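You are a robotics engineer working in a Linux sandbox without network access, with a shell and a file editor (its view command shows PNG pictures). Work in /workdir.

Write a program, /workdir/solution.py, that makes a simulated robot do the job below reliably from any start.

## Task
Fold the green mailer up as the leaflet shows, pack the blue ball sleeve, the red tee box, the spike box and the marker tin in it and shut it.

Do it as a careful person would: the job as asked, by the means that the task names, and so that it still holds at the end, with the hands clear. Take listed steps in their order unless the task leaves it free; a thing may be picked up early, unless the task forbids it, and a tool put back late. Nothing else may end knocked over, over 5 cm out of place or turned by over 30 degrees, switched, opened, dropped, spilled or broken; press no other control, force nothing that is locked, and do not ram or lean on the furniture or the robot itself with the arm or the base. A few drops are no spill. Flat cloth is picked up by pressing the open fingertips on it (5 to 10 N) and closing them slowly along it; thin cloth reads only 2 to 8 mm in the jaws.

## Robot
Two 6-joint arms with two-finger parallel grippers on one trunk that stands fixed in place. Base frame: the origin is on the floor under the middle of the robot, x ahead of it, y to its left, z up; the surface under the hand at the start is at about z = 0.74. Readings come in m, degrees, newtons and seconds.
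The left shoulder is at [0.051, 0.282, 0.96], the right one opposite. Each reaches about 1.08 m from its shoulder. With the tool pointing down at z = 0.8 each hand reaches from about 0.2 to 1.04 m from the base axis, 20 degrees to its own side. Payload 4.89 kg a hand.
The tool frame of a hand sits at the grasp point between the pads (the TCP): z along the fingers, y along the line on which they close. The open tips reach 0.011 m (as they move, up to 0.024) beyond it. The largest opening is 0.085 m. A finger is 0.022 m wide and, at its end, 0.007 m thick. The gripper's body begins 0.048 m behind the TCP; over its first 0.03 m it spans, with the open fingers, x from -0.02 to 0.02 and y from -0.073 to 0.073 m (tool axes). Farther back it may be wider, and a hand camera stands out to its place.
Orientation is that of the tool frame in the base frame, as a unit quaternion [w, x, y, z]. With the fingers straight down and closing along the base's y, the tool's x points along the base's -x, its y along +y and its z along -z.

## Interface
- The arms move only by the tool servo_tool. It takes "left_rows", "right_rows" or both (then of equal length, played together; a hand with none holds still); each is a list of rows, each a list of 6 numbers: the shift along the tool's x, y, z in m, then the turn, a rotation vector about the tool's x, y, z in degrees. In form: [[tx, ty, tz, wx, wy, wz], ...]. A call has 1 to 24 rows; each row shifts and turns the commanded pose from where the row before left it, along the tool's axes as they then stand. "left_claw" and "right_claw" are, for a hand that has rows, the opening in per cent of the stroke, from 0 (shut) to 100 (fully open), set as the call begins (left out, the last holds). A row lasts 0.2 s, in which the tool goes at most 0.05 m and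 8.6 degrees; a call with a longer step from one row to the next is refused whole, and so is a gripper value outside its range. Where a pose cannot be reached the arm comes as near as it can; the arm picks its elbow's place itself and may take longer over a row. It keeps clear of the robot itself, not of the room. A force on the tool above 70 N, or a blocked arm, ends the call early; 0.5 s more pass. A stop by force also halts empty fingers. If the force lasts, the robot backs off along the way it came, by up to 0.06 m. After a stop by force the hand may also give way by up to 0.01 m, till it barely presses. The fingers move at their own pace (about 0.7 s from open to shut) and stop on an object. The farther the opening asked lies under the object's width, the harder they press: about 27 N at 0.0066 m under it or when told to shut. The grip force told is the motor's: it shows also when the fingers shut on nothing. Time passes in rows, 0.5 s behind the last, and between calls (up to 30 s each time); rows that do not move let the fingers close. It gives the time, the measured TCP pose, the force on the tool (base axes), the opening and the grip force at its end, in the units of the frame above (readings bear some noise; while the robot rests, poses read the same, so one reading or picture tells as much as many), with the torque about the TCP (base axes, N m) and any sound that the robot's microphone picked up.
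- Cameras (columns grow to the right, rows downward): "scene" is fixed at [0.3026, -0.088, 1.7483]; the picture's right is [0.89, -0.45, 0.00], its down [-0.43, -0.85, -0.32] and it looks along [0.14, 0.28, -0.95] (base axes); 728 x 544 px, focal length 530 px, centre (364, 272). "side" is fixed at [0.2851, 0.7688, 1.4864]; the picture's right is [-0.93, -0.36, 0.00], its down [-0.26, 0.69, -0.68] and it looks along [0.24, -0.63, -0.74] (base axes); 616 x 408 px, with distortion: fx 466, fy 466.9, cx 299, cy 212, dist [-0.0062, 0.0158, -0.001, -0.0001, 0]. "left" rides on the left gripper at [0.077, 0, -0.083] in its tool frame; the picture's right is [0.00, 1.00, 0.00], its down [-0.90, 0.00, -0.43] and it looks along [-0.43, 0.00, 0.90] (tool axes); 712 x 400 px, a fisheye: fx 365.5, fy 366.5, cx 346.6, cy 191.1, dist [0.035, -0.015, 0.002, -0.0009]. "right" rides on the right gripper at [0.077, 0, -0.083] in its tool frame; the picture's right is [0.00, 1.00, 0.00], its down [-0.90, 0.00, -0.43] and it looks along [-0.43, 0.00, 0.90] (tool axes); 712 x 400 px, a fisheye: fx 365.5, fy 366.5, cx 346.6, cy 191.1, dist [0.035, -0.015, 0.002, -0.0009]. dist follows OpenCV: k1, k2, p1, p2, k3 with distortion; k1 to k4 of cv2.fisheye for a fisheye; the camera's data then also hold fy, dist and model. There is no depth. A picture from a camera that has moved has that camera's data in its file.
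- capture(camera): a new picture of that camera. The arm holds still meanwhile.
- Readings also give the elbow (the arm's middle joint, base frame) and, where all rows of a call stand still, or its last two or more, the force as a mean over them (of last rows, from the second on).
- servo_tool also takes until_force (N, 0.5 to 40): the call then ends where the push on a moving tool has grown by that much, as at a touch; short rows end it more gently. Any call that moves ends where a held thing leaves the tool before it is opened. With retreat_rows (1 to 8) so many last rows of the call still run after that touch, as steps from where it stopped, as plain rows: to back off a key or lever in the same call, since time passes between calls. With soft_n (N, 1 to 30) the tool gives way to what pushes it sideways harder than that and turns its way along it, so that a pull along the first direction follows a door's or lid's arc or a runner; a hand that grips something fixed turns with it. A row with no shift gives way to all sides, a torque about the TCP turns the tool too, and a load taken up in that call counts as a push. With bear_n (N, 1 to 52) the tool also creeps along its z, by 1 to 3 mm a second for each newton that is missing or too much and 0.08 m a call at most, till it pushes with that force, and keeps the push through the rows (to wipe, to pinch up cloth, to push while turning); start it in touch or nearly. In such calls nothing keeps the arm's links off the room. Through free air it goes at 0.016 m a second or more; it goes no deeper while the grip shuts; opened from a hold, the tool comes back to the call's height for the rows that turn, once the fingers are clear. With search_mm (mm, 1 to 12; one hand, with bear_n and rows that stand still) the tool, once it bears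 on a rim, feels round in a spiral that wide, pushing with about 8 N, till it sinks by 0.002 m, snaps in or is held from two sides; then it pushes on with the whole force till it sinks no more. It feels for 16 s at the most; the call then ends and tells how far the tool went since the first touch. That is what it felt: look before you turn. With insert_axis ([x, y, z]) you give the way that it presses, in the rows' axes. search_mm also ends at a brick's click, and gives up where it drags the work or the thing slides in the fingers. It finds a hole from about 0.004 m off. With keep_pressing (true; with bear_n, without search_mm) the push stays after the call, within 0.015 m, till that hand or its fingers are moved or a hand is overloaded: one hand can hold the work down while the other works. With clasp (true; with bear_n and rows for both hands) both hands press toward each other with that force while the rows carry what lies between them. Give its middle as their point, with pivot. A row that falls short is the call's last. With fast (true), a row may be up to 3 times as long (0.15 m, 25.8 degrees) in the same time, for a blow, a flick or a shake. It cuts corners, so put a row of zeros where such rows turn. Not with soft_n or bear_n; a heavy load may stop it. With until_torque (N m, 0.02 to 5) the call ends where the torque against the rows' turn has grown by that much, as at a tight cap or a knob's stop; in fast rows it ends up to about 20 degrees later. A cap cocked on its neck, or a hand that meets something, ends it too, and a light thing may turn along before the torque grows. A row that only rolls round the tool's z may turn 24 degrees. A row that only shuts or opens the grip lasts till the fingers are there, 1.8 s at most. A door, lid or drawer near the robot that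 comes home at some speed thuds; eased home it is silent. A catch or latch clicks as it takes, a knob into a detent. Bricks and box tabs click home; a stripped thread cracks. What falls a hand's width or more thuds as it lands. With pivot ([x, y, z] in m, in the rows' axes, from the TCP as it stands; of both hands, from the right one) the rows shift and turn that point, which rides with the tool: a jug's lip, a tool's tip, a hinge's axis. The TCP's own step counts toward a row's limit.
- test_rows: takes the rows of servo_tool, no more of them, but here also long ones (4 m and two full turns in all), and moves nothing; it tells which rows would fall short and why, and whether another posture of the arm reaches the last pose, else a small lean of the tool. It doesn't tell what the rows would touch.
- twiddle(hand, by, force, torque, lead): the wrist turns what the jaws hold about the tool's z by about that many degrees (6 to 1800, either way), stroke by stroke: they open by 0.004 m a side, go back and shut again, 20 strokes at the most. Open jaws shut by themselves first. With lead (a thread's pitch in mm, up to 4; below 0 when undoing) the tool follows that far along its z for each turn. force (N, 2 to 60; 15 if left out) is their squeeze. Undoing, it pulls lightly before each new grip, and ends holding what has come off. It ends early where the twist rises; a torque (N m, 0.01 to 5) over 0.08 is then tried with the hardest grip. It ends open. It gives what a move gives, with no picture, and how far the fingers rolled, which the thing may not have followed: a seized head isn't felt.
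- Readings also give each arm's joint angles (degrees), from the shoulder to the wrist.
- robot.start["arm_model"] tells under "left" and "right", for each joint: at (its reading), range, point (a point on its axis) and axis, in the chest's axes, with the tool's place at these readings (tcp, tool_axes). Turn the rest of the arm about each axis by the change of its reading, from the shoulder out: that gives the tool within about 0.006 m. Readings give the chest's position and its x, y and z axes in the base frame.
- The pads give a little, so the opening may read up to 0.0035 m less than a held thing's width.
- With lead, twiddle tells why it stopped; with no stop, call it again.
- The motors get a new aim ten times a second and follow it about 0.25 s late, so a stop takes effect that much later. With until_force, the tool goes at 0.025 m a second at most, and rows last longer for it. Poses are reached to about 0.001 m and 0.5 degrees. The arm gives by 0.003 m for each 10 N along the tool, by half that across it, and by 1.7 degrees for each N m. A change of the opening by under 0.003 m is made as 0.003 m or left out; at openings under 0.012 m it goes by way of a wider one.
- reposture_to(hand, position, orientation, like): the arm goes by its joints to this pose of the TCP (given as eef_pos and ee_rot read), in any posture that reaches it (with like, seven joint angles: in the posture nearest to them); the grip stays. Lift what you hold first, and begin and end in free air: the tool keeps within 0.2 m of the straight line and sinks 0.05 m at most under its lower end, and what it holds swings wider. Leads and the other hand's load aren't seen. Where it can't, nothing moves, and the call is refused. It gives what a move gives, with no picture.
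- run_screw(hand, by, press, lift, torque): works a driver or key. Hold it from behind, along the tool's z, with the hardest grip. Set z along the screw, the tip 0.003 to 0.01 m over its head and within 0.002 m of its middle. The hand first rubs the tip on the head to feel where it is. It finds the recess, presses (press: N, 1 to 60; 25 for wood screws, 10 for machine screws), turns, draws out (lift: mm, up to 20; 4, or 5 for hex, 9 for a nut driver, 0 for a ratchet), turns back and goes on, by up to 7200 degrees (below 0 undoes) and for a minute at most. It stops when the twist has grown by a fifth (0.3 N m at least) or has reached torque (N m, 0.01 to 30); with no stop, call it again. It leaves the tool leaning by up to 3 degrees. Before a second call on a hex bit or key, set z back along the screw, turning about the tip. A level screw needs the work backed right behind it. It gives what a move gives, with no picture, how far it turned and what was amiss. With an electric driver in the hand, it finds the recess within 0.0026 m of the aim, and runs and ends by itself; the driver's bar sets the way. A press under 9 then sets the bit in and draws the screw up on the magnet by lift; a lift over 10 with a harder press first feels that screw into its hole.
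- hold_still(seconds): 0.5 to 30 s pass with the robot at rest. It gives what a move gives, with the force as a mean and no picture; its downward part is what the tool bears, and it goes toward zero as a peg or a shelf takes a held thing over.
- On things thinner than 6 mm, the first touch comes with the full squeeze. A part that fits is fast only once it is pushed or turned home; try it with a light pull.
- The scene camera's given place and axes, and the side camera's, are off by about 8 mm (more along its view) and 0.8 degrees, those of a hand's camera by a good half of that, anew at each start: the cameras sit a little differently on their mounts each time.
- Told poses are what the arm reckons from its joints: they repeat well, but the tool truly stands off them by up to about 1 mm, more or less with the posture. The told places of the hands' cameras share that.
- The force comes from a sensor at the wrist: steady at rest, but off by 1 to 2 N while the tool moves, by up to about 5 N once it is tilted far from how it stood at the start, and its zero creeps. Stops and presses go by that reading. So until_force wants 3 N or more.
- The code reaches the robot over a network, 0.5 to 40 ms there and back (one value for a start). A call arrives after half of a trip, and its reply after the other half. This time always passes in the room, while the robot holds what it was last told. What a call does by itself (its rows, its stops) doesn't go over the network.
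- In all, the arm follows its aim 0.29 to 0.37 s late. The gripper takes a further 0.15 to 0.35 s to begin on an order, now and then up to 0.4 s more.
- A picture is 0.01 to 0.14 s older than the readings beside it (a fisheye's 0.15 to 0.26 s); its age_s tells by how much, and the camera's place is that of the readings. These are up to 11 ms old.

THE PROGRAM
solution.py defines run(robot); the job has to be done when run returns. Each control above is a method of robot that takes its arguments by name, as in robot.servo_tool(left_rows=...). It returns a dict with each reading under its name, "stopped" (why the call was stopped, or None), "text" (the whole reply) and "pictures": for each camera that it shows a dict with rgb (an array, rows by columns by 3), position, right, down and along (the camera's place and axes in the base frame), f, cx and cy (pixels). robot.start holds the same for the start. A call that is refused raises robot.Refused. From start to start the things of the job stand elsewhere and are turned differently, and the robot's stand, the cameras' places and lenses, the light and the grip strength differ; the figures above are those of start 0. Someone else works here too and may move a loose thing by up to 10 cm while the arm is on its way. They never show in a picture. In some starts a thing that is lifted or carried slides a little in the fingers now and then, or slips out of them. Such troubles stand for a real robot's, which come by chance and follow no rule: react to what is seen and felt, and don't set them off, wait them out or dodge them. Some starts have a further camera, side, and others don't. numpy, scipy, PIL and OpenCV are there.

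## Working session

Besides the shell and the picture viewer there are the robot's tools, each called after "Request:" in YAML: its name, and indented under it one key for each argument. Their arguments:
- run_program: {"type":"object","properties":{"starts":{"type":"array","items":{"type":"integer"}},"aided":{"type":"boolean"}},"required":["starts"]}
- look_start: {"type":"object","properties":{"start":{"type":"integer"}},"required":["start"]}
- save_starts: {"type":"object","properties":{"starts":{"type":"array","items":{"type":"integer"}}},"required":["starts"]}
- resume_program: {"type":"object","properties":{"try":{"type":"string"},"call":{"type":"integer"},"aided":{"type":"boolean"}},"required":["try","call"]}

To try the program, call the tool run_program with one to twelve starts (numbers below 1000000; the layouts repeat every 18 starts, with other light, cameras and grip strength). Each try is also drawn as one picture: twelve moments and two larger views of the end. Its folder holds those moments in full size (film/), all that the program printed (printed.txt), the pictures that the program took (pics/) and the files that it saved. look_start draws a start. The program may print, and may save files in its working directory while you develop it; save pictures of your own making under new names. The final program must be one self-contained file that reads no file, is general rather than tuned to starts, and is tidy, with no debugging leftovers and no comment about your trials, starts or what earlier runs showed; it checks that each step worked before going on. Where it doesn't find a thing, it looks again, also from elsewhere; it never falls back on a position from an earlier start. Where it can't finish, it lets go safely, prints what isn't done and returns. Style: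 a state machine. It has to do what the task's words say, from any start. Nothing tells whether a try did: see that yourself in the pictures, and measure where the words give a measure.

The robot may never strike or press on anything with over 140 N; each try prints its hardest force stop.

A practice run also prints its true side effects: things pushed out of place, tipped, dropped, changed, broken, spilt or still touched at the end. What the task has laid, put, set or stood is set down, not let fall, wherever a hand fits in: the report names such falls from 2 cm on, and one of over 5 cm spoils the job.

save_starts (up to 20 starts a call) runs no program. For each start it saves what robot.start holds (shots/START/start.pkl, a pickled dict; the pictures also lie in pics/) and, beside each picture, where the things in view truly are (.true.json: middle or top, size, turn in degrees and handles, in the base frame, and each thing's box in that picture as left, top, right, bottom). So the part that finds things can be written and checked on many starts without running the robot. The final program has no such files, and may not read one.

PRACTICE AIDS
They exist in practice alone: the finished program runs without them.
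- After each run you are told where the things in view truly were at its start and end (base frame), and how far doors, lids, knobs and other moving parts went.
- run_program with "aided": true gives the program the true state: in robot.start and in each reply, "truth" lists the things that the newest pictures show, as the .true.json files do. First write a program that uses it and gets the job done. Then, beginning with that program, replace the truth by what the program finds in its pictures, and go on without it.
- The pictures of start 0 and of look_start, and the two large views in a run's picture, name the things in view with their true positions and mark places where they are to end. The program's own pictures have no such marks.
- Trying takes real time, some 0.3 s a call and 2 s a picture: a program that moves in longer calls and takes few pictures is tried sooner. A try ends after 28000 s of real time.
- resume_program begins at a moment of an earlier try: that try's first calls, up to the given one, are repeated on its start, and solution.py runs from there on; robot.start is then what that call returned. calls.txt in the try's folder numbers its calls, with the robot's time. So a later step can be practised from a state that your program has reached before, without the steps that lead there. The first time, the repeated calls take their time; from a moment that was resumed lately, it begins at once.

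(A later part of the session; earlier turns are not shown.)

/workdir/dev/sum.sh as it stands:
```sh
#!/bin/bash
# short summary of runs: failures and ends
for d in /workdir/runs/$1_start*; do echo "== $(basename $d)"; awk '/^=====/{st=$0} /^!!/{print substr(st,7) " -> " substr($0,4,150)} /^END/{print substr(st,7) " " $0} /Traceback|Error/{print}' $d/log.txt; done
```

Request:
run_program:
  starts: [119,120,121,122,123,124,125,116,118]
  aided: true

```text
start 119: the program ran to its end; ended at 704 s after 482 calls; force stops 0; side effects: pz tees was dropped, not set down; red tee box was let fall 5 cm into its place; picture: runs/063_start119/film.png
truly, at the start (base frame, m): green mailer middle [0.376, 0.224, 0.741], turned -86.0 degrees; blue ball sleeve middle [0.504, -0.124, 0.772], turned -83.0 degrees; green mailer inside top [0.38, 0.224, 0.743], turned -86.0 degrees; red tee box middle [0.427, -0.133, 0.76], turned -83.0 degrees; spike box middle [0.345, -0.098, 0.762], turned -83.0 degrees; marker tin middle [0.356, -0.188, 0.759], turned -83.0 degrees; green mailer left lid wing middle [0.547, 0.349, 0.741], turned to 0.0 degrees (shut 90.0, open 0.0); green mailer lid middle [0.554, 0.235, 0.741], turned to -0.0 degrees (shut 90.0, open 0.0); green mailer left back ear middle [0.456, 0.352, 0.741], turned to 0.0 degrees (shut 90.0, open 0.0); green mailer back wall middle [0.466, 0.229, 0.741], turned to -0.0 degrees (shut 90.0, open 0.0); green mailer tuck flap middle [0.638, 0.24, 0.741], turned to -0.0 degrees (shut 90.0, open 0.0); green mailer right lid wing middle [0.561, 0.121, 0.741], turned to 0.0 degrees (shut 90.0, open 0.0); green mailer left outer wall middle [0.367, 0.358, 0.741], turned to -0.0 degrees (shut 90.0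, open 0.0); prize goods board middle [0.427, -0.133, 0.744], turned -83.0 degrees; green mailer left wall top middle [0.365, 0.395, 0.741], turned to 0.0 degrees (shut 90.0, open 0.0); green mailer right back ear middle [0.472, 0.107, 0.741], turned to 0.0 degrees (shut 90.0, open 0.0)
truly, at the end (base frame, m): green mailer middle [0.459, 0.228, 0.741], turned -124.0 degrees; blue ball sleeve middle [0.484, 0.211, 0.766], turned -124.0 degrees; green mailer inside top [0.462, 0.226, 0.743], turned -124.0 degrees; red tee box middle [0.453, 0.274, 0.78], turned -125.0 degrees; spike box middle [0.466, 0.274, 0.756], turned -124.0 degrees; marker tin middle [0.425, 0.217, 0.753], turned -81.0 degrees; green mailer left lid wing middle [0.589, 0.277, 0.858], turned to 0.0 degrees (shut 90.0, open 0.0); green mailer right lid wing middle [0.46, 0.089, 0.858], turned to 0.2 degrees (shut 90.0, open 0.0); green mailer left wall top middle [0.514, 0.309, 0.809], turned to 86.0 degrees (shut 90.0, open 0.0); green mailer right wall top middle [0.404, 0.147, 0.809], turned to 82.8 degrees (shut 90.0, open 0.0); green mailer left outer wall middle [0.515, 0.312, 0.775], turned to 89.6 degrees (shut 90.0, open 0.0); green mailer right outer wall middle [0.402, 0.145, 0.775], turned to 89.6 degrees (shut 90.0, open 0.0); green mailer left front ear middle [0.487, 0.327, 0.774], turned to 89.5 degrees (shut 90.0, open 0.0); green mailer left inner wall middle [0.511, 0.306, 0.776], turned to 93.3 degrees (shut 90.0, open 0.0); green mailer right front ear middle [0.377, 0.165, 0.774], turned to 89.5 degrees (shut 90.0, open 0.0); green mailer right inner wall middle [0.406, 0.151, 0.776], turned to 96.5 degrees (shut 90.0, open 0.0)
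truly, parts that move: green mailer left lid wing turns from 90 (shut) to 0 (open) degrees: 0 at the start, 0 to 0.1 on the way, 0 at the end; green mailer lid turns from 90 (shut) to 0 (open) degrees: -0 at the start, -47.4 to 10.8 on the way, -25.1 at the end; green mailer left back ear turns from 90 (shut) to 0 (open) degrees: 0 at the start, -13.4 to 154.1 on the way, 89.5 at the end; green mailer back wall turns from 90 (shut) to 0 (open) degrees: -0 at the start, -0 to 148.6 on the way, 89.8 at the end; green mailer tuck flap turns from 90 (shut) to 0 (open) degrees: -0 at the start, -38.1 to 93.5 on the way, 53.8 at the end; green mailer right lid wing turns from 90 (shut) to 0 (open) degrees: 0 at the start, 0 to 0.3 on the way, 0.2 at the end; green mailer left outer wall turns from 90 (shut) to 0 (open) degrees: -0 at the start, -0.2 to 89.7 on the way, 89.6 at the end; green mailer left wall top turns from 90 (shut) to 0 (open) degrees: 0 at the start, -0.5 to 98 on the way, 86 at the end
marker tin: the fingers land on the marker tin
tee box: the grip slipped
tee box: the tee box is no longer there
tee box: the tee box is no longer there

start 120: the program ran to its end; ended at 710 s after 484 calls; force stops 3, the hardest at 70 N; side effects: red tee box was let fall 3 cm into its place; picture: runs/063_start120/film.png
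truly, at the start (base frame, m): green mailer middle [0.408, 0.099, 0.741], turned -85.0 degrees; blue ball sleeve middle [0.39, -0.316, 0.772], turned 127.0 degrees; green mailer inside top [0.412, 0.099, 0.743], turned -85.0 degrees; red tee box middle [0.452, -0.269, 0.76], turned 127.0 degrees; spike box middle [0.541, -0.258, 0.762], turned 127.0 degrees; marker tin middle [0.485, -0.185, 0.759], turned 127.0 degrees; prize goods board middle [0.452, -0.269, 0.744], turned 127.0 degrees; green mailer lid middle [0.586, 0.115, 0.741], turned to -0.0 degrees (shut 90.0, open 0.0); green mailer back wall middle [0.498, 0.107, 0.741], turned to -0.0 degrees (shut 90.0, open 0.0); green mailer left lid wing middle [0.576, 0.228, 0.741], turned to 0.0 degrees (shut 90.0, open 0.0); green mailer left back ear middle [0.486, 0.229, 0.741], turned to 0.0 degrees (shut 90.0, open 0.0); green mailer tuck flap middle [0.671, 0.122, 0.741], turned to -0.0 degrees (shut 90.0, open 0.0); green mailer right lid wing middle [0.596, 0.001, 0.741], turned to 0.0 degrees (shut 90.0, open 0.0); green mailer right back ear middle [0.507, -0.015, 0.741], turned to 0.0 degrees (shut 90.0, open 0.0); green mailer left outer wall middle [0.397, 0.233, 0.741], turned to -0.0 degrees (shut 90.0, open 0.0); mailer leaflet middle [0.833, 0.102, 0.873], turned -76.0 degrees
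truly, at the end (base frame, m): green mailer middle [0.424, 0.1, 0.741], turned -112.0 degrees; blue ball sleeve middle [0.453, 0.089, 0.766], turned -112.0 degrees; green mailer inside top [0.428, 0.098, 0.743], turned -112.0 degrees; red tee box middle [0.423, 0.137, 0.78], turned -113.0 degrees; spike box middle [0.422, 0.148, 0.756], turned 69.0 degrees; marker tin middle [0.395, 0.083, 0.753], turned 128.0 degrees; green mailer left lid wing middle [0.541, 0.175, 0.858], turned to 0.0 degrees (shut 90.0, open 0.0); green mailer right lid wing middle [0.455, -0.036, 0.858], turned to 0.1 degrees (shut 90.0, open 0.0); green mailer left wall top middle [0.461, 0.19, 0.809], turned to 86.2 degrees (shut 90.0, open 0.0); green mailer right wall top middle [0.387, 0.009, 0.809], turned to 86.3 degrees (shut 90.0, open 0.0); green mailer left outer wall middle [0.463, 0.193, 0.775], turned to 89.6 degrees (shut 90.0, open 0.0); green mailer right outer wall middle [0.386, 0.006, 0.775], turned to 89.6 degrees (shut 90.0, open 0.0); green mailer left front ear middle [0.432, 0.202, 0.774], turned to 89.5 degrees (shut 90.0, open 0.0); green mailer right front ear middle [0.358, 0.022, 0.774], turned to 89.5 degrees (shut 90.0, open 0.0); green mailer left inner wall middle [0.46, 0.187, 0.776], turned to 93.2 degrees (shut 90.0, open 0.0); green mailer right inner wall middle [0.389, 0.013, 0.776], turned to 93.1 degrees (shut 90.0, open 0.0)
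truly, parts that move: green mailer lid turns from 90 (shut) to 0 (open) degrees: -0 at the start, -46.1 to 10.9 on the way, -24.9 at the end; green mailer back wall turns from 90 (shut) to 0 (open) degrees: -0 at the start, -0 to 148.3 on the way, 90 at the end; green mailer left lid wing turns from 90 (shut) to 0 (open) degrees: 0 at the start, 0 to 0.1 on the way, 0 at the end; green mailer left back ear turns from 90 (shut) to 0 (open) degrees: 0 at the start, -12.8 to 152.1 on the way, 89.5 at the end; green mailer tuck flap turns from 90 (shut) to 0 (open) degrees: -0 at the start, -38 to 93 on the way, 52.3 at the end; green mailer right lid wing turns from 90 (shut) to 0 (open) degrees: 0 at the start, 0 to 0.2 on the way, 0.1 at the end; green mailer right back ear turns from 90 (shut) to 0 (open) degrees: 0 at the start, -28.1 to 151.3 on the way, 89.5 at the end; green mailer left outer wall turns from 90 (shut) to 0 (open) degrees: -0 at the start, -0.3 to 90 on the way, 89.6 at the end
raise the front wall: stopped in row 2 (right hand): the force on the tool passed its limit at 70 N (the readings are from after the stop); the commanded pose is now the measured one
raise the front wall: stopped in row 24 (right hand): the force on the tool passed its limit at 70 N (the readings are from after the stop); the commanded pose is now the measured one
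raise the front wall: stopped in row 2 (right hand): the force on the tool passed its limit at 70 N (the readings are from after the stop); the commanded pose is now the measured one
tee box: the grip slipped

start 121: the program ran to its end; ended at 725 s after 482 calls; force stops 0; side effects: none; picture: runs/063_start121/film.png
truly, at the start (base frame, m): green mailer middle [0.419, 0.223, 0.741], turned -110.0 degrees; blue ball sleeve middle [0.458, -0.159, 0.772], turned -93.0 degrees; green mailer inside top [0.423, 0.222, 0.743], turned -110.0 degrees; red tee box middle [0.38, -0.155, 0.76], turned -93.0 degrees; spike box middle [0.306, -0.106, 0.762], turned -93.0 degrees; marker tin middle [0.3, -0.197, 0.759], turned -93.0 degrees; green mailer left back ear middle [0.544, 0.309, 0.741], turned to 0.0 degrees (shut 90.0, open 0.0); green mailer left lid wing middle [0.625, 0.271, 0.741], turned to 0.0 degrees (shut 90.0, open 0.0); green mailer back wall middle [0.504, 0.193, 0.741], turned to -0.0 degrees (shut 90.0, open 0.0); green mailer lid middle [0.587, 0.163, 0.741], turned to -0.0 degrees (shut 90.0, open 0.0); green mailer left outer wall middle [0.464, 0.35, 0.741], turned to -0.0 degrees (shut 90.0, open 0.0); green mailer tuck flap middle [0.667, 0.135, 0.741], turned to -0.0 degrees (shut 90.0, open 0.0); green mailer left wall top middle [0.476, 0.385, 0.741], turned to 0.0 degrees (shut 90.0, open 0.0); prize goods board middle [0.38, -0.155, 0.744], turned -93.0 degrees; green mailer left inner wall middle [0.488, 0.419, 0.741], turned to 0.0 degrees (shut 90.0, open 0.0); green mailer right lid wing middle [0.549, 0.056, 0.741], turned to 0.0 degrees (shut 90.0, open 0.0)
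truly, at the end (base frame, m): green mailer middle [0.461, 0.198, 0.741], turned -125.0 degrees; blue ball sleeve middle [0.465, 0.197, 0.766], turned -125.0 degrees; green mailer inside top [0.464, 0.196, 0.743], turned -125.0 degrees; red tee box middle [0.38, -0.155, 0.76], turned -93.0 degrees; spike box middle [0.311, -0.106, 0.762], turned -92.0 degrees; marker tin middle [0.301, -0.197, 0.759], turned -93.0 degrees; green mailer right lid wing middle [0.462, 0.058, 0.858], turned to -0.6 degrees (shut 90.0, open 0.0); green mailer left lid wing middle [0.592, 0.246, 0.858], turned to 0.1 degrees (shut 90.0, open 0.0); green mailer right wall top middle [0.405, 0.118, 0.809], turned to 83.6 degrees (shut 90.0, open 0.0); green mailer left wall top middle [0.516, 0.279, 0.809], turned to 80.9 degrees (shut 90.0, open 0.0); green mailer right outer wall middle [0.403, 0.115, 0.775], turned to 89.6 degrees (shut 90.0, open 0.0); green mailer left outer wall middle [0.518, 0.281, 0.775], turned to 89.6 degrees (shut 90.0, open 0.0); green mailer right inner wall middle [0.407, 0.121, 0.776], turned to 95.8 degrees (shut 90.0, open 0.0); green mailer right front ear middle [0.379, 0.136, 0.774], turned to 89.5 degrees (shut 90.0, open 0.0); green mailer left inner wall middle [0.514, 0.276, 0.777], turned to 98.4 degrees (shut 90.0, open 0.0); green mailer left front ear middle [0.491, 0.297, 0.774], turned to 89.5 degrees (shut 90.0, open 0.0)
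truly, parts that move: green mailer left back ear turns from 90 (shut) to 0 (open) degrees: 0 at the start, -12.8 to 152.3 on the way, 89.5 at the end; green mailer left lid wing turns from 90 (shut) to 0 (open) degrees: 0 at the start, 0 to 0.1 on the way, 0.1 at the end; green mailer back wall turns from 90 (shut) to 0 (open) degrees: -0 at the start, -0 to 148.3 on the way, 89.4 at the end; green mailer lid turns from 90 (shut) to 0 (open) degrees: -0 at the start, -47.5 to 11.3 on the way, -24.6 at the end; green mailer left outer wall turns from 90 (shut) to 0 (open) degrees: -0 at the start, -0.3 to 90.2 on the way, 89.6 at the end; green mailer tuck flap turns from 90 (shut) to 0 (open) degrees: -0 at the start, -38.3 to 93.7 on the way, 52.6 at the end; green mailer left wall top turns from 90 (shut) to 0 (open) degrees: 0 at the start, -0.4 to 84.1 on the way, 80.9 at the end; green mailer left inner wall turns from 90 (shut) to 0 (open) degrees: 0 at the start, -0.1 to 110 on the way, 98.4 at the end
spike box: the mailer has been moved
spike box: the spike box does not go down
spike box: the spike box does not go down
spike box: the spike box does not go down

start 122: the program ran to its end; ended at 838 s after 556 calls; force stops 1, the hardest at 70 N; side effects: none; picture: runs/063_start122/film.png
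truly, at the start (base frame, m): green mailer middle [0.358, 0.204, 0.741], turned -77.0 degrees; blue ball sleeve middle [0.53, -0.075, 0.772], turned -62.0 degrees; green mailer inside top [0.361, 0.205, 0.743], turned -77.0 degrees; red tee box middle [0.461, -0.112, 0.76], turned -62.0 degrees; spike box middle [0.372, -0.108, 0.762], turned -62.0 degrees; marker tin middle [0.415, -0.188, 0.759], turned -62.0 degrees; green mailer tuck flap middle [0.614, 0.265, 0.741], turned to -0.0 degrees (shut 90.0, open 0.0); green mailer lid middle [0.531, 0.245, 0.741], turned to -0.0 degrees (shut 90.0, open 0.0); green mailer left lid wing middle [0.505, 0.356, 0.741], turned to 0.0 degrees (shut 90.0, open 0.0); prize goods board middle [0.461, -0.112, 0.744], turned -62.0 degrees; mailer leaflet middle [0.867, 0.242, 0.873], turned -89.0 degrees; green mailer right lid wing middle [0.558, 0.134, 0.741], turned to 0.0 degrees (shut 90.0, open 0.0); green mailer back wall middle [0.445, 0.225, 0.741], turned to -0.0 degrees (shut 90.0, open 0.0); green mailer left back ear middle [0.416, 0.344, 0.741], turned to 0.0 degrees (shut 90.0, open 0.0); green mailer right back ear middle [0.472, 0.105, 0.741], turned to 0.0 degrees (shut 90.0, open 0.0); green mailer left outer wall middle [0.327, 0.335, 0.741], turned to -0.0 degrees (shut 90.0, open 0.0)
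truly, at the end (base frame, m): green mailer middle [0.46, 0.247, 0.741], turned -126.0 degrees; blue ball sleeve middle [0.486, 0.23, 0.766], turned 54.0 degrees; green mailer inside top [0.463, 0.244, 0.743], turned -126.0 degrees; red tee box middle [0.472, 0.284, 0.78], turned 54.0 degrees; spike box middle [0.471, 0.296, 0.756], turned -125.0 degrees; marker tin middle [0.428, 0.239, 0.753], turned -63.0 degrees; green mailer right wall top middle [0.403, 0.167, 0.809], turned to 82.6 degrees (shut 90.0, open 0.0); green mailer left wall top middle [0.517, 0.326, 0.809], turned to 81.4 degrees (shut 90.0, open 0.0); green mailer right outer wall middle [0.401, 0.165, 0.775], turned to 89.6 degrees (shut 90.0, open 0.0); green mailer left outer wall middle [0.519, 0.328, 0.775], turned to 89.6 degrees (shut 90.0, open 0.0); green mailer right front ear middle [0.377, 0.186, 0.774], turned to 89.5 degrees (shut 90.0, open 0.0); green mailer right lid wing middle [0.41, 0.175, 0.781], turned to 94.2 degrees (shut 90.0, open 0.0); green mailer right inner wall middle [0.405, 0.171, 0.776], turned to 96.8 degrees (shut 90.0, open 0.0); green mailer left front ear middle [0.492, 0.344, 0.774], turned to 89.5 degrees (shut 90.0, open 0.0); green mailer left lid wing middle [0.513, 0.318, 0.781], turned to 90.8 degrees (shut 90.0, open 0.0); green mailer left inner wall middle [0.515, 0.323, 0.777], turned to 97.9 degrees (shut 90.0, open 0.0)
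truly, parts that move: green mailer tuck flap turns from 90 (shut) to 0 (open) degrees: -0 at the start, -38.5 to 122.4 on the way, 88.2 at the end; green mailer lid turns from 90 (shut) to 0 (open) degrees: -0 at the start, -46.3 to 91.4 on the way, 91.4 at the end; green mailer left lid wing turns from 90 (shut) to 0 (open) degrees: 0 at the start, 0 to 153.7 on the way, 90.8 at the end; green mailer right lid wing turns from 90 (shut) to 0 (open) degrees: 0 at the start, -4 to 158.9 on the way, 94.2 at the end; green mailer back wall turns from 90 (shut) to 0 (open) degrees: -0 at the start, -0 to 148.2 on the way, 91 at the end; green mailer left back ear turns from 90 (shut) to 0 (open) degrees: 0 at the start, -12.6 to 153.6 on the way, 89.5 at the end; green mailer right back ear turns from 90 (shut) to 0 (open) degrees: 0 at the start, -27.8 to 157.8 on the way, 89.5 at the end; green mailer left outer wall turns from 90 (shut) to 0 (open) degrees: -0 at the start, -0.2 to 90 on the way, 89.6 at the end
raise the front wall: stopped in row 2 (right hand): the force on the tool passed its limit at 70 N (the readings are from after the stop); the commanded pose is now the measured one
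latch the right wall: the right wall does not close
The mailer is folded, packed and shut.

start 123: the program ran to its end; ended at 752 s after 486 calls; force stops 0; side effects: none; picture: runs/063_start123/film.png
truly, at the start (base frame, m): green mailer middle [0.433, 0.178, 0.741], turned -137.0 degrees; blue ball sleeve middle [0.485, -0.168, 0.772], turned -98.0 degrees; green mailer inside top [0.435, 0.175, 0.743], turned -137.0 degrees; red tee box middle [0.408, -0.158, 0.76], turned -98.0 degrees; spike box middle [0.338, -0.102, 0.762], turned -98.0 degrees; marker tin middle [0.325, -0.192, 0.759], turned -98.0 degrees; green mailer left outer wall middle [0.531, 0.27, 0.741], turned to -0.0 degrees (shut 90.0, open 0.0); green mailer left wall top middle [0.557, 0.296, 0.741], turned to 0.0 degrees (shut 90.0, open 0.0); green mailer left back ear middle [0.583, 0.198, 0.741], turned to 0.0 degrees (shut 90.0, open 0.0); green mailer left inner wall middle [0.584, 0.32, 0.741], turned to 0.0 degrees (shut 90.0, open 0.0); green mailer left front ear middle [0.461, 0.327, 0.741], turned to -0.0 degrees (shut 90.0, open 0.0); green mailer left lid wing middle [0.638, 0.126, 0.741], turned to 0.0 degrees (shut 90.0, open 0.0); green mailer back wall middle [0.494, 0.112, 0.741], turned to -0.0 degrees (shut 90.0, open 0.0); green mailer front wall middle [0.371, 0.244, 0.741], turned to 0.0 degrees (shut 90.0, open 0.0); green mailer lid middle [0.555, 0.048, 0.741], turned to -0.0 degrees (shut 90.0, open 0.0); mailer leaflet middle [0.863, 0.232, 0.873], turned -95.0 degrees
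truly, at the end (base frame, m): green mailer middle [0.465, 0.227, 0.741], turned -115.0 degrees; blue ball sleeve middle [0.493, 0.215, 0.766], turned -114.0 degrees; green mailer inside top [0.468, 0.226, 0.743], turned -115.0 degrees; red tee box middle [0.467, 0.267, 0.78], turned -116.0 degrees; spike box middle [0.465, 0.277, 0.756], turned -114.0 degrees; marker tin middle [0.436, 0.213, 0.753], turned -98.0 degrees; green mailer right wall top middle [0.424, 0.138, 0.809], turned to 84.1 degrees (shut 90.0, open 0.0); green mailer left wall top middle [0.505, 0.316, 0.809], turned to 83.6 degrees (shut 90.0, open 0.0); green mailer right outer wall middle [0.423, 0.135, 0.775], turned to 89.6 degrees (shut 90.0, open 0.0); green mailer left outer wall middle [0.507, 0.319, 0.775], turned to 89.6 degrees (shut 90.0, open 0.0); green mailer right front ear middle [0.395, 0.152, 0.774], turned to 89.5 degrees (shut 90.0, open 0.0); green mailer right lid wing middle [0.429, 0.147, 0.781], turned to 93.0 degrees (shut 90.0, open 0.0); green mailer right inner wall middle [0.426, 0.142, 0.776], turned to 95.2 degrees (shut 90.0, open 0.0); green mailer left lid wing middle [0.503, 0.308, 0.781], turned to 91.6 degrees (shut 90.0, open 0.0); green mailer left front ear middle [0.476, 0.329, 0.774], turned to 89.5 degrees (shut 90.0, open 0.0); green mailer left inner wall middle [0.504, 0.313, 0.776], turned to 95.8 degrees (shut 90.0, open 0.0)
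truly, parts that move: green mailer left outer wall turns from 90 (shut) to 0 (open) degrees: -0 at the start, -0.4 to 89.9 on the way, 89.6 at the end; green mailer left wall top turns from 90 (shut) to 0 (open) degrees: 0 at the start, -0.5 to 95.6 on the way, 83.6 at the end; green mailer left back ear turns from 90 (shut) to 0 (open) degrees: 0 at the start, -16.3 to 153 on the way, 89.5 at the end; green mailer left inner wall turns from 90 (shut) to 0 (open) degrees: 0 at the start, -0.2 to 101.4 on the way, 95.8 at the end; green mailer left front ear turns from 90 (shut) to 0 (open) degrees: -0 at the start, -32.3 to 156 on the way, 89.5 at the end; green mailer left lid wing turns from 90 (shut) to 0 (open) degrees: 0 at the start, 0 to 154.4 on the way, 91.6 at the end; green mailer back wall turns from 90 (shut) to 0 (open) degrees: -0 at the start, -0 to 150.1 on the way, 91.1 at the end; green mailer front wall turns from 90 (shut) to 0 (open) degrees: 0 at the start, 0 to 149.4 on the way, 89.3 at the end
The mailer is folded, packed and shut.

start 124: the program ran to its end; ended at 801 s after 544 calls; force stops 3, the hardest at 70 N; side effects: none; picture: runs/063_start124/film.png
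truly, at the start (base frame, m): green mailer middle [0.356, 0.177, 0.741], turned -124.0 degrees; blue ball sleeve middle [0.525, -0.217, 0.772], turned -90.0 degrees; green mailer inside top [0.36, 0.174, 0.743], turned -124.0 degrees; red tee box middle [0.447, -0.218, 0.76], turned -90.0 degrees; spike box middle [0.37, -0.173, 0.762], turned -90.0 degrees; marker tin middle [0.371, -0.264, 0.759], turned -90.0 degrees; green mailer left lid wing middle [0.568, 0.171, 0.741], turned to 0.0 degrees (shut 90.0, open 0.0); mailer leaflet middle [0.822, 0.18, 0.873], turned -97.0 degrees; green mailer left back ear middle [0.498, 0.228, 0.741], turned to 0.0 degrees (shut 90.0, open 0.0); green mailer lid middle [0.504, 0.076, 0.741], turned to -0.0 degrees (shut 90.0, open 0.0); green mailer left wall top middle [0.452, 0.318, 0.741], turned to 0.0 degrees (shut 90.0, open 0.0); green mailer left inner wall middle [0.473, 0.348, 0.741], turned to 0.0 degrees (shut 90.0, open 0.0); green mailer left outer wall middle [0.432, 0.288, 0.741], turned to -0.0 degrees (shut 90.0, open 0.0); green mailer tuck flap middle [0.574, 0.029, 0.741], turned to -0.0 degrees (shut 90.0, open 0.0); green mailer back wall middle [0.431, 0.126, 0.741], turned to -0.0 degrees (shut 90.0, open 0.0); green mailer left front ear middle [0.352, 0.328, 0.741], turned to -0.0 degrees (shut 90.0, open 0.0)
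truly, at the end (base frame, m): green mailer middle [0.454, 0.241, 0.741], turned -92.0 degrees; blue ball sleeve middle [0.484, 0.239, 0.766], turned -92.0 degrees; green mailer inside top [0.458, 0.241, 0.743], turned -92.0 degrees; red tee box middle [0.438, 0.276, 0.78], turned -93.0 degrees; spike box middle [0.436, 0.287, 0.756], turned -91.0 degrees; marker tin middle [0.432, 0.217, 0.753], turned -87.0 degrees; green mailer right wall top middle [0.45, 0.144, 0.809], turned to 82.7 degrees (shut 90.0, open 0.0); green mailer left wall top middle [0.458, 0.339, 0.809], turned to 84.9 degrees (shut 90.0, open 0.0); green mailer right outer wall middle [0.45, 0.14, 0.775], turned to 89.6 degrees (shut 90.0, open 0.0); green mailer left outer wall middle [0.458, 0.342, 0.775], turned to 89.6 degrees (shut 90.0, open 0.0); green mailer right front ear middle [0.419, 0.145, 0.774], turned to 89.5 degrees (shut 90.0, open 0.0); green mailer right lid wing middle [0.452, 0.153, 0.781], turned to 93.3 degrees (shut 90.0, open 0.0); green mailer right inner wall middle [0.451, 0.147, 0.776], turned to 96.6 degrees (shut 90.0, open 0.0); green mailer left lid wing middle [0.459, 0.33, 0.781], turned to 92.4 degrees (shut 90.0, open 0.0); green mailer left front ear middle [0.426, 0.34, 0.774], turned to 89.5 degrees (shut 90.0, open 0.0); green mailer left inner wall middle [0.458, 0.335, 0.776], turned to 94.4 degrees (shut 90.0, open 0.0)
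truly, parts that move: green mailer left lid wing turns from 90 (shut) to 0 (open) degrees: 0 at the start, 0 to 155.8 on the way, 92.4 at the end; green mailer left back ear turns from 90 (shut) to 0 (open) degrees: 0 at the start, -18.8 to 153.1 on the way, 89.5 at the end; green mailer lid turns from 90 (shut) to 0 (open) degrees: -0 at the start, -46.4 to 91.4 on the way, 91.4 at the end; green mailer left wall top turns from 90 (shut) to 0 (open) degrees: 0 at the start, -0.5 to 85.4 on the way, 84.9 at the end; green mailer left inner wall turns from 90 (shut) to 0 (open) degrees: 0 at the start, -0.2 to 110.3 on the way, 94.4 at the end; green mailer left outer wall turns from 90 (shut) to 0 (open) degrees: -0 at the start, -0.3 to 90.4 on the way, 89.6 at the end; green mailer tuck flap turns from 90 (shut) to 0 (open) degrees: -0 at the start, -38.3 to 120.8 on the way, 88.2 at the end; green mailer back wall turns from 90 (shut) to 0 (open) degrees: -0 at the start, -0 to 151.3 on the way, 91 at the end
raise the front wall: stopped in row 2 (right hand): the force on the tool passed its limit at 70 N (the readings are from after the stop); the commanded pose is now the measured one
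raise the front wall: stopped in row 2 (right hand): the force on the tool passed its limit at 70 N (the readings are from after the stop); the commanded pose is now the measured one
raise the front wall: stopped in row 2 (right hand): the force on the tool passed its limit at 70 N (the readings are from after the stop); the commanded pose is now the measured one
The mailer is folded, packed and shut.

start 125: the program ran to its end; ended at 761 s after 494 calls; force stops 0; side effects: none; picture: runs/063_start125/film.png
truly, at the start (base frame, m): green mailer middle [0.514, 0.324, 0.741], turned -105.0 degrees; blue ball sleeve middle [0.526, -0.095, 0.772], turned -111.0 degrees; green mailer inside top [0.518, 0.323, 0.743], turned -105.0 degrees; red tee box middle [0.453, -0.067, 0.76], turned -111.0 degrees; spike box middle [0.398, 0.003, 0.762], turned -111.0 degrees; marker tin middle [0.365, -0.082, 0.759], turned -111.0 degrees; prize goods board middle [0.453, -0.067, 0.744], turned -111.0 degrees; green mailer left front ear middle [0.46, 0.465, 0.741], turned to -0.0 degrees (shut 90.0, open 0.0); green mailer left outer wall middle [0.548, 0.454, 0.741], turned to -0.0 degrees (shut 90.0, open 0.0); green mailer front wall middle [0.427, 0.347, 0.741], turned to 0.0 degrees (shut 90.0, open 0.0); green mailer left wall top middle [0.558, 0.49, 0.741], turned to 0.0 degrees (shut 90.0, open 0.0); green mailer left inner wall middle [0.567, 0.525, 0.741], turned to 0.0 degrees (shut 90.0, open 0.0); green mailer left back ear middle [0.631, 0.42, 0.741], turned to 0.0 degrees (shut 90.0, open 0.0); green mailer right inner wall middle [0.461, 0.123, 0.741], turned to 0.0 degrees (shut 90.0, open 0.0); green mailer back wall middle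 [0.601, 0.301, 0.741], turned to -0.0 degrees (shut 90.0, open 0.0); green mailer right wall top middle [0.47, 0.158, 0.741], turned to 0.0 degrees (shut 90.0, open 0.0)
truly, at the end (base frame, m): green mailer middle [0.517, 0.314, 0.741], turned -95.0 degrees; blue ball sleeve middle [0.548, 0.311, 0.766], turned -95.0 degrees; green mailer inside top [0.521, 0.313, 0.743], turned -95.0 degrees; red tee box middle [0.496, 0.35, 0.78], turned -94.0 degrees; spike box middle [0.505, 0.358, 0.756], turned -94.0 degrees; marker tin middle [0.494, 0.288, 0.753], turned -111.0 degrees; green mailer left wall top middle [0.525, 0.411, 0.809], turned to 86.3 degrees (shut 90.0, open 0.0); green mailer right wall top middle [0.509, 0.216, 0.809], turned to 85.7 degrees (shut 90.0, open 0.0); green mailer left outer wall middle [0.526, 0.414, 0.775], turned to 89.6 degrees (shut 90.0, open 0.0); green mailer right outer wall middle [0.509, 0.213, 0.775], turned to 89.6 degrees (shut 90.0, open 0.0); green mailer left front ear middle [0.494, 0.414, 0.774], turned to 89.5 degrees (shut 90.0, open 0.0); green mailer left lid wing middle [0.526, 0.402, 0.781], turned to 92.2 degrees (shut 90.0, open 0.0); green mailer right lid wing middle [0.512, 0.225, 0.781], turned to 92.1 degrees (shut 90.0, open 0.0); green mailer left inner wall middle [0.525, 0.407, 0.776], turned to 93.1 degrees (shut 90.0, open 0.0); green mailer right inner wall middle [0.51, 0.22, 0.776], turned to 93.7 degrees (shut 90.0, open 0.0); green mailer right front ear middle [0.478, 0.219, 0.774], turned to 89.5 degrees (shut 90.0, open 0.0)
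truly, parts that move: green mailer left front ear turns from 90 (shut) to 0 (open) degrees: -0 at the start, -27.8 to 160.6 on the way, 89.5 at the end; green mailer left outer wall turns from 90 (shut) to 0 (open) degrees: -0 at the start, -0.6 to 89.7 on the way, 89.6 at the end; green mailer front wall turns from 90 (shut) to 0 (open) degrees: 0 at the start, 0 to 147.9 on the way, 89.4 at the end; green mailer left wall top turns from 90 (shut) to 0 (open) degrees: 0 at the start, -0.5 to 97.5 on the way, 86.3 at the end; green mailer left inner wall turns from 90 (shut) to 0 (open) degrees: 0 at the start, -0.1 to 99.6 on the way, 93.1 at the end; green mailer left back ear turns from 90 (shut) to 0 (open) degrees: 0 at the start, -11.9 to 152.2 on the way, 89.5 at the end; green mailer right inner wall turns from 90 (shut) to 0 (open) degrees: 0 at the start, -0.1 to 99.6 on the way, 93.7 at the end; green mailer back wall turns from 90 (shut) to 0 (open) degrees: -0 at the start, -0 to 147.6 on the way, 90.9 at the end
The mailer is folded, packed and shut.

start 116: the program ran to its end; ended at 703 s after 473 calls; force stops 0; side effects: pz tees was dropped, not set down; red tee box was let fall 5 cm into its place; picture: runs/063_start116/film.png
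truly, at the start (base frame, m): green mailer middle [0.457, 0.269, 0.741], turned -91.0 degrees; blue ball sleeve middle [0.569, -0.134, 0.772], turned -97.0 degrees; green mailer inside top [0.461, 0.269, 0.743], turned -91.0 degrees; red tee box middle [0.491, -0.124, 0.76], turned -97.0 degrees; spike box middle [0.421, -0.07, 0.762], turned -97.0 degrees; marker tin middle [0.409, -0.16, 0.759], turned -97.0 degrees; green mailer left lid wing middle [0.637, 0.38, 0.741], turned to 0.0 degrees (shut 90.0, open 0.0); green mailer left back ear middle [0.547, 0.39, 0.741], turned to 0.0 degrees (shut 90.0, open 0.0); green mailer lid middle [0.635, 0.266, 0.741], turned to -0.0 degrees (shut 90.0, open 0.0); green mailer tuck flap middle [0.72, 0.265, 0.741], turned to -0.0 degrees (shut 90.0, open 0.0); mailer leaflet middle [0.884, 0.245, 0.873], turned -101.0 degrees; prize goods board middle [0.491, -0.124, 0.744], turned -97.0 degrees; green mailer back wall middle [0.547, 0.268, 0.741], turned to -0.0 degrees (shut 90.0, open 0.0); green mailer left wall top middle [0.46, 0.44, 0.741], turned to 0.0 degrees (shut 90.0, open 0.0); green mailer left inner wall middle [0.46, 0.477, 0.741], turned to 0.0 degrees (shut 90.0, open 0.0); green mailer left outer wall middle [0.459, 0.404, 0.741], turned to -0.0 degrees (shut 90.0, open 0.0)
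truly, at the end (base frame, m): green mailer middle [0.479, 0.268, 0.741], turned -128.0 degrees; blue ball sleeve middle [0.504, 0.249, 0.766], turned -129.0 degrees; green mailer inside top [0.482, 0.265, 0.743], turned -128.0 degrees; red tee box middle [0.432, 0.244, 0.782], turned -127.0 degrees; spike box middle [0.494, 0.313, 0.756], turned -128.0 degrees; marker tin middle [0.453, 0.26, 0.753], turned 23.0 degrees; green mailer right lid wing middle [0.472, 0.128, 0.859], turned to -0.6 degrees (shut 90.0, open 0.0); green mailer left lid wing middle [0.612, 0.308, 0.859], turned to 0.0 degrees (shut 90.0, open 0.0); green mailer right wall top middle [0.419, 0.191, 0.809], turned to 86.1 degrees (shut 90.0, open 0.0); green mailer left wall top middle [0.539, 0.344, 0.809], turned to 80.7 degrees (shut 90.0, open 0.0); green mailer right outer wall middle [0.417, 0.188, 0.775], turned to 89.6 degrees (shut 90.0, open 0.0); green mailer left outer wall middle [0.541, 0.347, 0.775], turned to 89.6 degrees (shut 90.0, open 0.0); green mailer right front ear middle [0.394, 0.21, 0.774], turned to 89.5 degrees (shut 90.0, open 0.0); green mailer right inner wall middle [0.421, 0.194, 0.776], turned to 93.2 degrees (shut 90.0, open 0.0); green mailer left front ear middle [0.514, 0.364, 0.774], turned to 89.5 degrees (shut 90.0, open 0.0); green mailer left inner wall middle [0.537, 0.341, 0.777], turned to 98.6 degrees (shut 90.0, open 0.0)
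truly, parts that move: green mailer left lid wing turns from 90 (shut) to 0 (open) degrees: 0 at the start, 0 to 0.1 on the way, 0 at the end; green mailer left back ear turns from 90 (shut) to 0 (open) degrees: 0 at the start, -14.5 to 150.5 on the way, 89.5 at the end; green mailer lid turns from 90 (shut) to 0 (open) degrees: -0 at the start, -46 to 10.8 on the way, -23.6 at the end; green mailer tuck flap turns from 90 (shut) to 0 (open) degrees: -0 at the start, -37.8 to 92.9 on the way, 53.4 at the end; green mailer back wall turns from 90 (shut) to 0 (open) degrees: -0 at the start, -0 to 149.3 on the way, 89.3 at the end; green mailer left wall top turns from 90 (shut) to 0 (open) degrees: 0 at the start, -0.5 to 90.5 on the way, 80.7 at the end; green mailer left inner wall turns from 90 (shut) to 0 (open) degrees: 0 at the start, -0.1 to 110.1 on the way, 98.6 at the end; green mailer left outer wall turns from 90 (shut) to 0 (open) degrees: -0 at the start, -0.5 to 90 on the way, 89.6 at the end
marker tin: the grip slipped
tee box: the grip slipped
tee box: the tee box is no longer there
tee box: the tee box is no longer there

start 118: the program ran to its end; ended at 219 s after 172 calls; force stops 2, the hardest at 70 N; side effects: none; picture: runs/063_start118/film.png
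truly, at the start (base frame, m): green mailer middle [0.714, 0.184, 0.741], turned -117.0 degrees; blue ball sleeve middle [0.801, -0.135, 0.772], turned -75.0 degrees; green mailer inside top [0.717, 0.182, 0.743], turned -117.0 degrees; red tee box middle [0.726, -0.155, 0.76], turned -75.0 degrees; spike box middle [0.64, -0.131, 0.762], turned -75.0 degrees; marker tin middle [0.663, -0.219, 0.759], turned -75.0 degrees; prize goods board middle [0.726, -0.155, 0.744], turned -75.0 degrees; green mailer front wall middle [0.634, 0.225, 0.741], turned to 0.0 degrees (shut 90.0, open 0.0); green mailer right front ear middle [0.579, 0.115, 0.741], turned to -0.0 degrees (shut 90.0, open 0.0); green mailer right outer wall middle [0.653, 0.064, 0.741], turned to -0.0 degrees (shut 90.0, open 0.0); green mailer left front ear middle [0.69, 0.334, 0.741], turned to -0.0 degrees (shut 90.0, open 0.0); green mailer right inner wall middle [0.62, -0.001, 0.741], turned to 0.0 degrees (shut 90.0, open 0.0); green mailer back wall middle [0.794, 0.143, 0.741], turned to -0.0 degrees (shut 90.0, open 0.0); green mailer right wall top middle [0.636, 0.031, 0.741], turned to 0.0 degrees (shut 90.0, open 0.0); green mailer left outer wall middle [0.774, 0.304, 0.741], turned to -0.0 degrees (shut 90.0, open 0.0); green mailer right back ear middle [0.737, 0.035, 0.741], turned to 0.0 degrees (shut 90.0, open 0.0)
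truly, at the end (base frame, m): green mailer middle [0.649, 0.219, 0.768], turned -107.0 degrees; blue ball sleeve middle [0.801, -0.135, 0.772], turned -75.0 degrees; green mailer inside top [0.653, 0.218, 0.768], turned -107.0 degrees; red tee box middle [0.726, -0.155, 0.76], turned -75.0 degrees; spike box middle [0.64, -0.131, 0.762], turned -75.0 degrees; marker tin middle [0.663, -0.219, 0.759], turned -75.0 degrees; green mailer right front ear middle [0.574, 0.114, 0.826], turned to -16.3 degrees (shut 90.0, open 0.0); green mailer left front ear middle [0.644, 0.347, 0.826], turned to -16.3 degrees (shut 90.0, open 0.0); green mailer left inner wall middle [0.709, 0.418, 0.769], turned to -0.2 degrees (shut 90.0, open 0.0); green mailer right inner wall middle [0.59, 0.02, 0.768], turned to 1.1 degrees (shut 90.0, open 0.0); green mailer left wall top middle [0.699, 0.383, 0.768], turned to -0.2 degrees (shut 90.0, open 0.0); green mailer right wall top middle [0.6, 0.055, 0.768], turned to -1.5 degrees (shut 90.0, open 0.0); green mailer left outer wall middle [0.688, 0.348, 0.768], turned to 0.4 degrees (shut 90.0, open 0.0); green mailer right outer wall middle [0.611, 0.09, 0.768], turned to 0.0 degrees (shut 90.0, open 0.0); green mailer left back ear middle [0.763, 0.313, 0.742], turned to 0.1 degrees (shut 90.0, open 0.0); green mailer front wall middle [0.616, 0.229, 0.824], turned to 89.0 degrees (shut 90.0, open 0.0)
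truly, parts that move: green mailer front wall turns from 90 (shut) to 0 (open) degrees: 0 at the start, -0.1 to 149.7 on the way, 89 at the end; green mailer right front ear turns from 90 (shut) to 0 (open) degrees: -0 at the start, -33.5 to -0 on the way, -16.3 at the end; green mailer right outer wall turns from 90 (shut) to 0 (open) degrees: -0 at the start, -0.2 to 1.9 on the way, 0 at the end; green mailer left front ear turns from 90 (shut) to 0 (open) degrees: -0 at the start, -33.5 to -0 on the way, -16.3 at the end; green mailer right inner wall turns from 90 (shut) to 0 (open) degrees: 0 at the start, -0.8 to 2.9 on the way, 1.1 at the end; green mailer back wall turns from 90 (shut) to 0 (open) degrees: -0 at the start, -0 to 68.3 on the way, 27.7 at the end; green mailer right wall top turns from 90 (shut) to 0 (open) degrees: 0 at the start, -3.2 to 0 on the way, -1.5 at the end; green mailer left outer wall turns from 90 (shut) to 0 (open) degrees: -0 at the start, -0 to 1.6 on the way, 0.4 at the end
raise the front wall: stopped in row 2 (right hand): the force on the tool passed its limit at 70 N (the readings are from after the stop); the commanded pose is now the measured one
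raise the front wall: stopped in row 2 (right hand): the force on the tool passed its limit at 70 N (the readings are from after the stop); the commanded pose is now the measured one
raise the back wall: a pose is out of reach
raise the back wall: a pose is out of reach
```

```bash
cd /workdir; dev/sum.sh 063
```

```text
== 063_start116
marker tin #361 t575 -> marker tin: the grip slipped
tee box #406 t630 -> tee box: the grip slipped
tee box #432 t660 -> tee box: the tee box is no longer there
tee box #448 t675 -> tee box: the tee box is no longer there
place the tray #473 t703 END t703
== 063_start118
raise the front wall #75 t94 -> raise the front wall: stopped in row 2 (right hand): the force on the tool passed its limit at 70 N (the readings are from after the stop); the comman
raise the front wall #91 t116 -> raise the front wall: stopped in row 2 (right hand): the force on the tool passed its limit at 70 N (the readings are from after the stop); the comman
raise the back wall #137 t180 -> raise the back wall: a pose is out of reach
raise the back wall #152 t196 -> raise the back wall: a pose is out of reach
raise the back wall #172 t219 END t219
== 063_start119
marker tin #372 t580 -> marker tin: the fingers land on the marker tin
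tee box #415 t630 -> tee box: the grip slipped
tee box #441 t659 -> tee box: the tee box is no longer there
tee box #457 t674 -> tee box: the tee box is no longer there
place the tray #482 t704 END t704
== 063_start120
raise the front wall #73 t89 -> raise the front wall: stopped in row 2 (right hand): the force on the tool passed its limit at 70 N (the readings are from after the stop); the comman
raise the front wall #90 t112 -> raise the front wall: stopped in row 24 (right hand): the force on the tool passed its limit at 70 N (the readings are from after the stop); the comma
raise the front wall #109 t140 -> raise the front wall: stopped in row 2 (right hand): the force on the tool passed its limit at 70 N (the readings are from after the stop); the comman
tee box #457 t681 -> tee box: the grip slipped
place the tray #484 t710 END t710
== 063_start121
spike box #352 t553 -> spike box: the mailer has been moved
spike box #392 t603 -> spike box: the spike box does not go down
spike box #422 t643 -> spike box: the spike box does not go down
spike box #452 t684 -> spike box: the spike box does not go down
place the tray #482 t725 END t725
== 063_start122
raise the front wall #75 t92 -> raise the front wall: stopped in row 2 (right hand): the force on the tool passed its limit at 70 N (the readings are from after the stop); the comman
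latch the right wall #247 t378 -> latch the right wall: the right wall does not close
seat the lid #547 t824 -> The mailer is folded, packed and shut.
seat the lid #547 t824 END t838
== 063_start123
seat the lid #477 t738 -> The mailer is folded, packed and shut.
seat the lid #477 t738 END t752
== 063_start124
raise the front wall #72 t88 -> raise the front wall: stopped in row 2 (right hand): the force on the tool passed its limit at 70 N (the readings are from after the stop); the comman
raise the front wall #89 t111 -> raise the front wall: stopped in row 2 (right hand): the force on the tool passed its limit at 70 N (the readings are from after the stop); the comman
raise the front wall #111 t141 -> raise the front wall: stopped in row 2 (right hand): the force on the tool passed its limit at 70 N (the readings are from after the stop); the comman
seat the lid #535 t788 -> The mailer is folded, packed and shut.
seat the lid #535 t788 END t801
== 063_start125
seat the lid #485 t747 -> The mailer is folded, packed and shut.
seat the lid #485 t747 END t761
```

```bash
cd /workdir; for s in 119 120 116; do awk '/===== tee box/{p=1} p' runs/063_start$s/log.txt | cut -c1-175 | head -13 | grep -v "pick R.* w58"; echo; done; awk '/===== marker tin/{p=1} p' runs/063_start116/log.txt | cut -c1-175 | head -12;  for s in 122 123 125; do awk '/===== tee box/{p=1} p' runs/063_start$s/log.txt | cut -c1-120 | head -18 | grep "grip R\|TRUE\|put R\|PUT"; done
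```

```text
===== tee box #415 t630
#423 t643 grip R(316.8 176.6 24.9) F(-0.0 0.7 3.1) w39.6 | -2 1 1 y0 t0
#424 t644 pick R(316.8 176.6 118.6) F(-0.6 0.1 -0.5) w39.6 | -2 1 1 y0 t0
   PICKED tee box (316.3 177.9 0.0) 40 9
   TRUE tee box (316.0 176.6 114.0) yaw 39 tilt 0
#425 t646 put R(239.8 -61.4 117.9) F(-0.2 1.0 -0.3) w39.6 | -2 1 1 y0 t0
   LOOK v39 err (1.4 -1.2 -0.1) seen 0.91 tu=48/54
#430 t650 put R(-34.3 -17.7 92.1) F(-0.7 -0.1 0.2) w31.2 | -2 2 1 y0 t0 stopped in row 8 (right hand): the held thing left the tool; the commanded pose is now the measured one
!! tee box: the grip slipped

===== tee box #457 t681
#465 t691 grip R(330.9 165.7 24.3) F(0.3 -0.8 1.1) w39.5 | -0 1 1 y0 t0
#466 t692 pick R(330.8 165.9 118.7) F(0.1 -0.4 -0.2) w39.5 | -0 1 1 y0 t0
   PICKED tee box (330.3 165.6 0.0) 60 9
   TRUE tee box (331.2 166.0 114.0) yaw 60 tilt 0
#467 t696 put R(239.9 -59.3 119.2) F(0.2 -0.3 0.2) w39.5 | -0 1 1 y0 t0
   LOOK v39 err (-0.2 -2.2 -0.1) seen 0.93 fr=96/90
#472 t700 put R(-34.5 -17.9 93.0) F(0.3 -0.7 0.1) w39.5 | 0 2 1 y0 t0
#473 t701 put R(-33.5 -17.5 68.0) F(-0.0 -0.2 0.2) w30.7 | 0 2 1 y0 t0 stopped in row 3 (right hand): the held thing left the tool; the commanded pose is now the measured one

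===== tee box #406 t630
#407 t635 pick R(298.0 250.5 121.4) F(-0.5 -0.7 0.0) w57.7 | 1 0 1 y0 t0
#408 t636 pick R(297.9 250.5 121.5) F(-0.3 -0.7 0.1) w57.7 | 1 0 1 y0 t0
#412 t639 pick R(298.5 252.7 60.1) F(-0.3 0.1 0.3) w57.7 | 1 0 1 y0 t0
#413 t641 pick R(298.7 252.9 27.9) F(-0.2 -0.9 0.3) w57.7 | 1 0 1 y0 t0
#414 t643 grip R(298.6 252.9 25.0) F(0.1 -0.4 0.3) w39.5 | 1 0 1 y0 t0
#415 t644 pick R(298.3 253.2 118.5) F(-0.2 -0.2 -0.6) w39.5 | 1 0 1 y0 t0
   PICKED tee box (298.6 252.6 0.0) 30 9
   TRUE tee box (300.2 253.8 114.0) yaw 30 tilt 0
#416 t647 put R(239.8 -60.0 118.7) F(-0.5 -0.0 -0.4) w39.5 | 1 0 1 y0 t0
   LOOK v38 err (-1.1 -1.1 -0.5) seen 0.84 ba=83/89 fr=97/89 li=-13/-24
#421 t651 put R(-24.3 -31.1 116.5) F(-0.2 -0.5 -0.4) w31.8 | 1 1 1 y1 t0 stopped in row 7 (right hand): the held thing left the tool; the commanded pose is now the measured on
!! tee box: the grip slipped

===== marker tin #361 t575
#362 t578 pick R(377.8 206.7 121.0) F(-0.1 -0.6 -0.1) w66.5 | 1 0 1 y0 t0
#363 t579 pick R(377.5 206.9 121.1) F(0.0 -0.5 0.1) w66.5 | 1 0 1 y0 t0
#367 t581 pick R(379.6 208.0 57.8) F(0.0 -0.4 0.4) w66.5 | 1 0 1 y0 t0
#368 t583 pick R(379.5 207.0 20.8) F(0.4 -0.2 0.3) w66.5 | 1 0 1 y0 t0
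#369 t586 grip R(379.5 207.0 16.7) F(0.2 -0.2 0.3) w47.6 | 1 0 1 y0 t0
#370 t587 pick R(379.3 207.2 115.7) F(-0.1 -0.2 0.1) w36.4 | 1 0 1 y0 t0 stopped in row 3 (right hand): the held thing left the tool; the commanded pose is now the measured on
!! marker tin: the grip slipped
===== RECOVER marker tin
#371 t588 as_far_as_possible L(204.9 -14.8 180.3) F(0.4 1.2 -1.2) w85.1 | 1 0 1 y0 t0
#372 t589 as_far_as_possible R(380.0 207.2 160.9) F(-0.0 -0.3 -0.2) w40.3 | 1 0 1 y0 t0
#373 t590 as_far_as_possible R(380.0 207.2 160.9) F(-0.3 -0.5 -0.1) w40.3 | 1 0 1 y0 t0
#474 t713 grip R(291.1 212.9 23.3) F(-0.1 0.4 -0.1) w39.2 | 2 -1 1 y0 t0
   TRUE tee box (291.6 213.7 114.0) yaw 63 tilt 0
#476 t718 put R(240.1 -59.9 117.0) F(-0.2 1.2 -1.1) w39.2 | 2 -1 1 y0 t0
#481 t721 put R(-34.5 -18.0 93.6) F(-0.1 -0.1 -0.8) w39.2 | 2 -1 1 y0 t0
#482 t724 put R(-34.7 -18.1 49.0) F(0.1 0.3 1.0) w39.2 | 2 -1 1 y0 t0 stopped in row 6 (right hand): the force on the to
#484 t727 put R(-33.9 -22.0 118.6) F(0.1 -0.1 -0.8) w46.4 | 2 -1 1 y0 t0
   PUT tee box (-34.6 -17.4 40.0) yaw -1 tilt 0
#404 t627 grip R(374.9 110.5 25.2) F(0.3 -0.3 0.6) w39.2 | 2 -3 1 y-1 t0
   TRUE tee box (375.9 111.5 114.0) yaw 16 tilt 0
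#406 t630 put R(239.8 -60.7 118.4) F(-0.2 0.0 -0.3) w39.2 | 2 -3 1 y-1 t0
#411 t634 put R(-34.4 -17.2 93.2) F(-0.3 -0.7 -0.5) w39.2 | 1 -2 1 y-1 t0
#412 t636 put R(-34.2 -17.1 49.0) F(0.3 -1.0 2.2) w39.2 | 1 -2 1 y-1 t0 stopped in row 6 (right hand): the force on the 
#414 t640 put R(-34.2 -22.2 118.6) F(0.1 -0.6 -0.3) w45.9 | 1 -2 1 y-1 t0
   PUT tee box (-33.6 -17.2 40.0) yaw 0 tilt 0
#412 t633 grip R(381.6 -42.3 24.3) F(0.3 -0.2 0.8) w39.4 | -1 1 1 y0 t0
   TRUE tee box (381.3 -42.9 113.0) yaw -18 tilt 0
#414 t636 put R(239.7 -60.3 118.4) F(0.2 0.0 0.2) w39.4 | -1 1 1 y0 t0
#419 t640 put R(-34.7 -19.0 94.1) F(0.1 0.2 -0.1) w39.4 | -1 2 1 y1 t0
#420 t643 put R(-34.5 -18.9 44.2) F(-0.1 0.1 0.9) w39.4 | -1 2 1 y1 t0 stopped in row 6 (right hand): the force on the t
#422 t646 put R(-34.1 -21.6 118.9) F(0.0 0.0 0.3) w46.2 | -1 1 1 y1 t0
   PUT tee box (-35.4 -20.0 40.0) yaw 2 tilt 0
```

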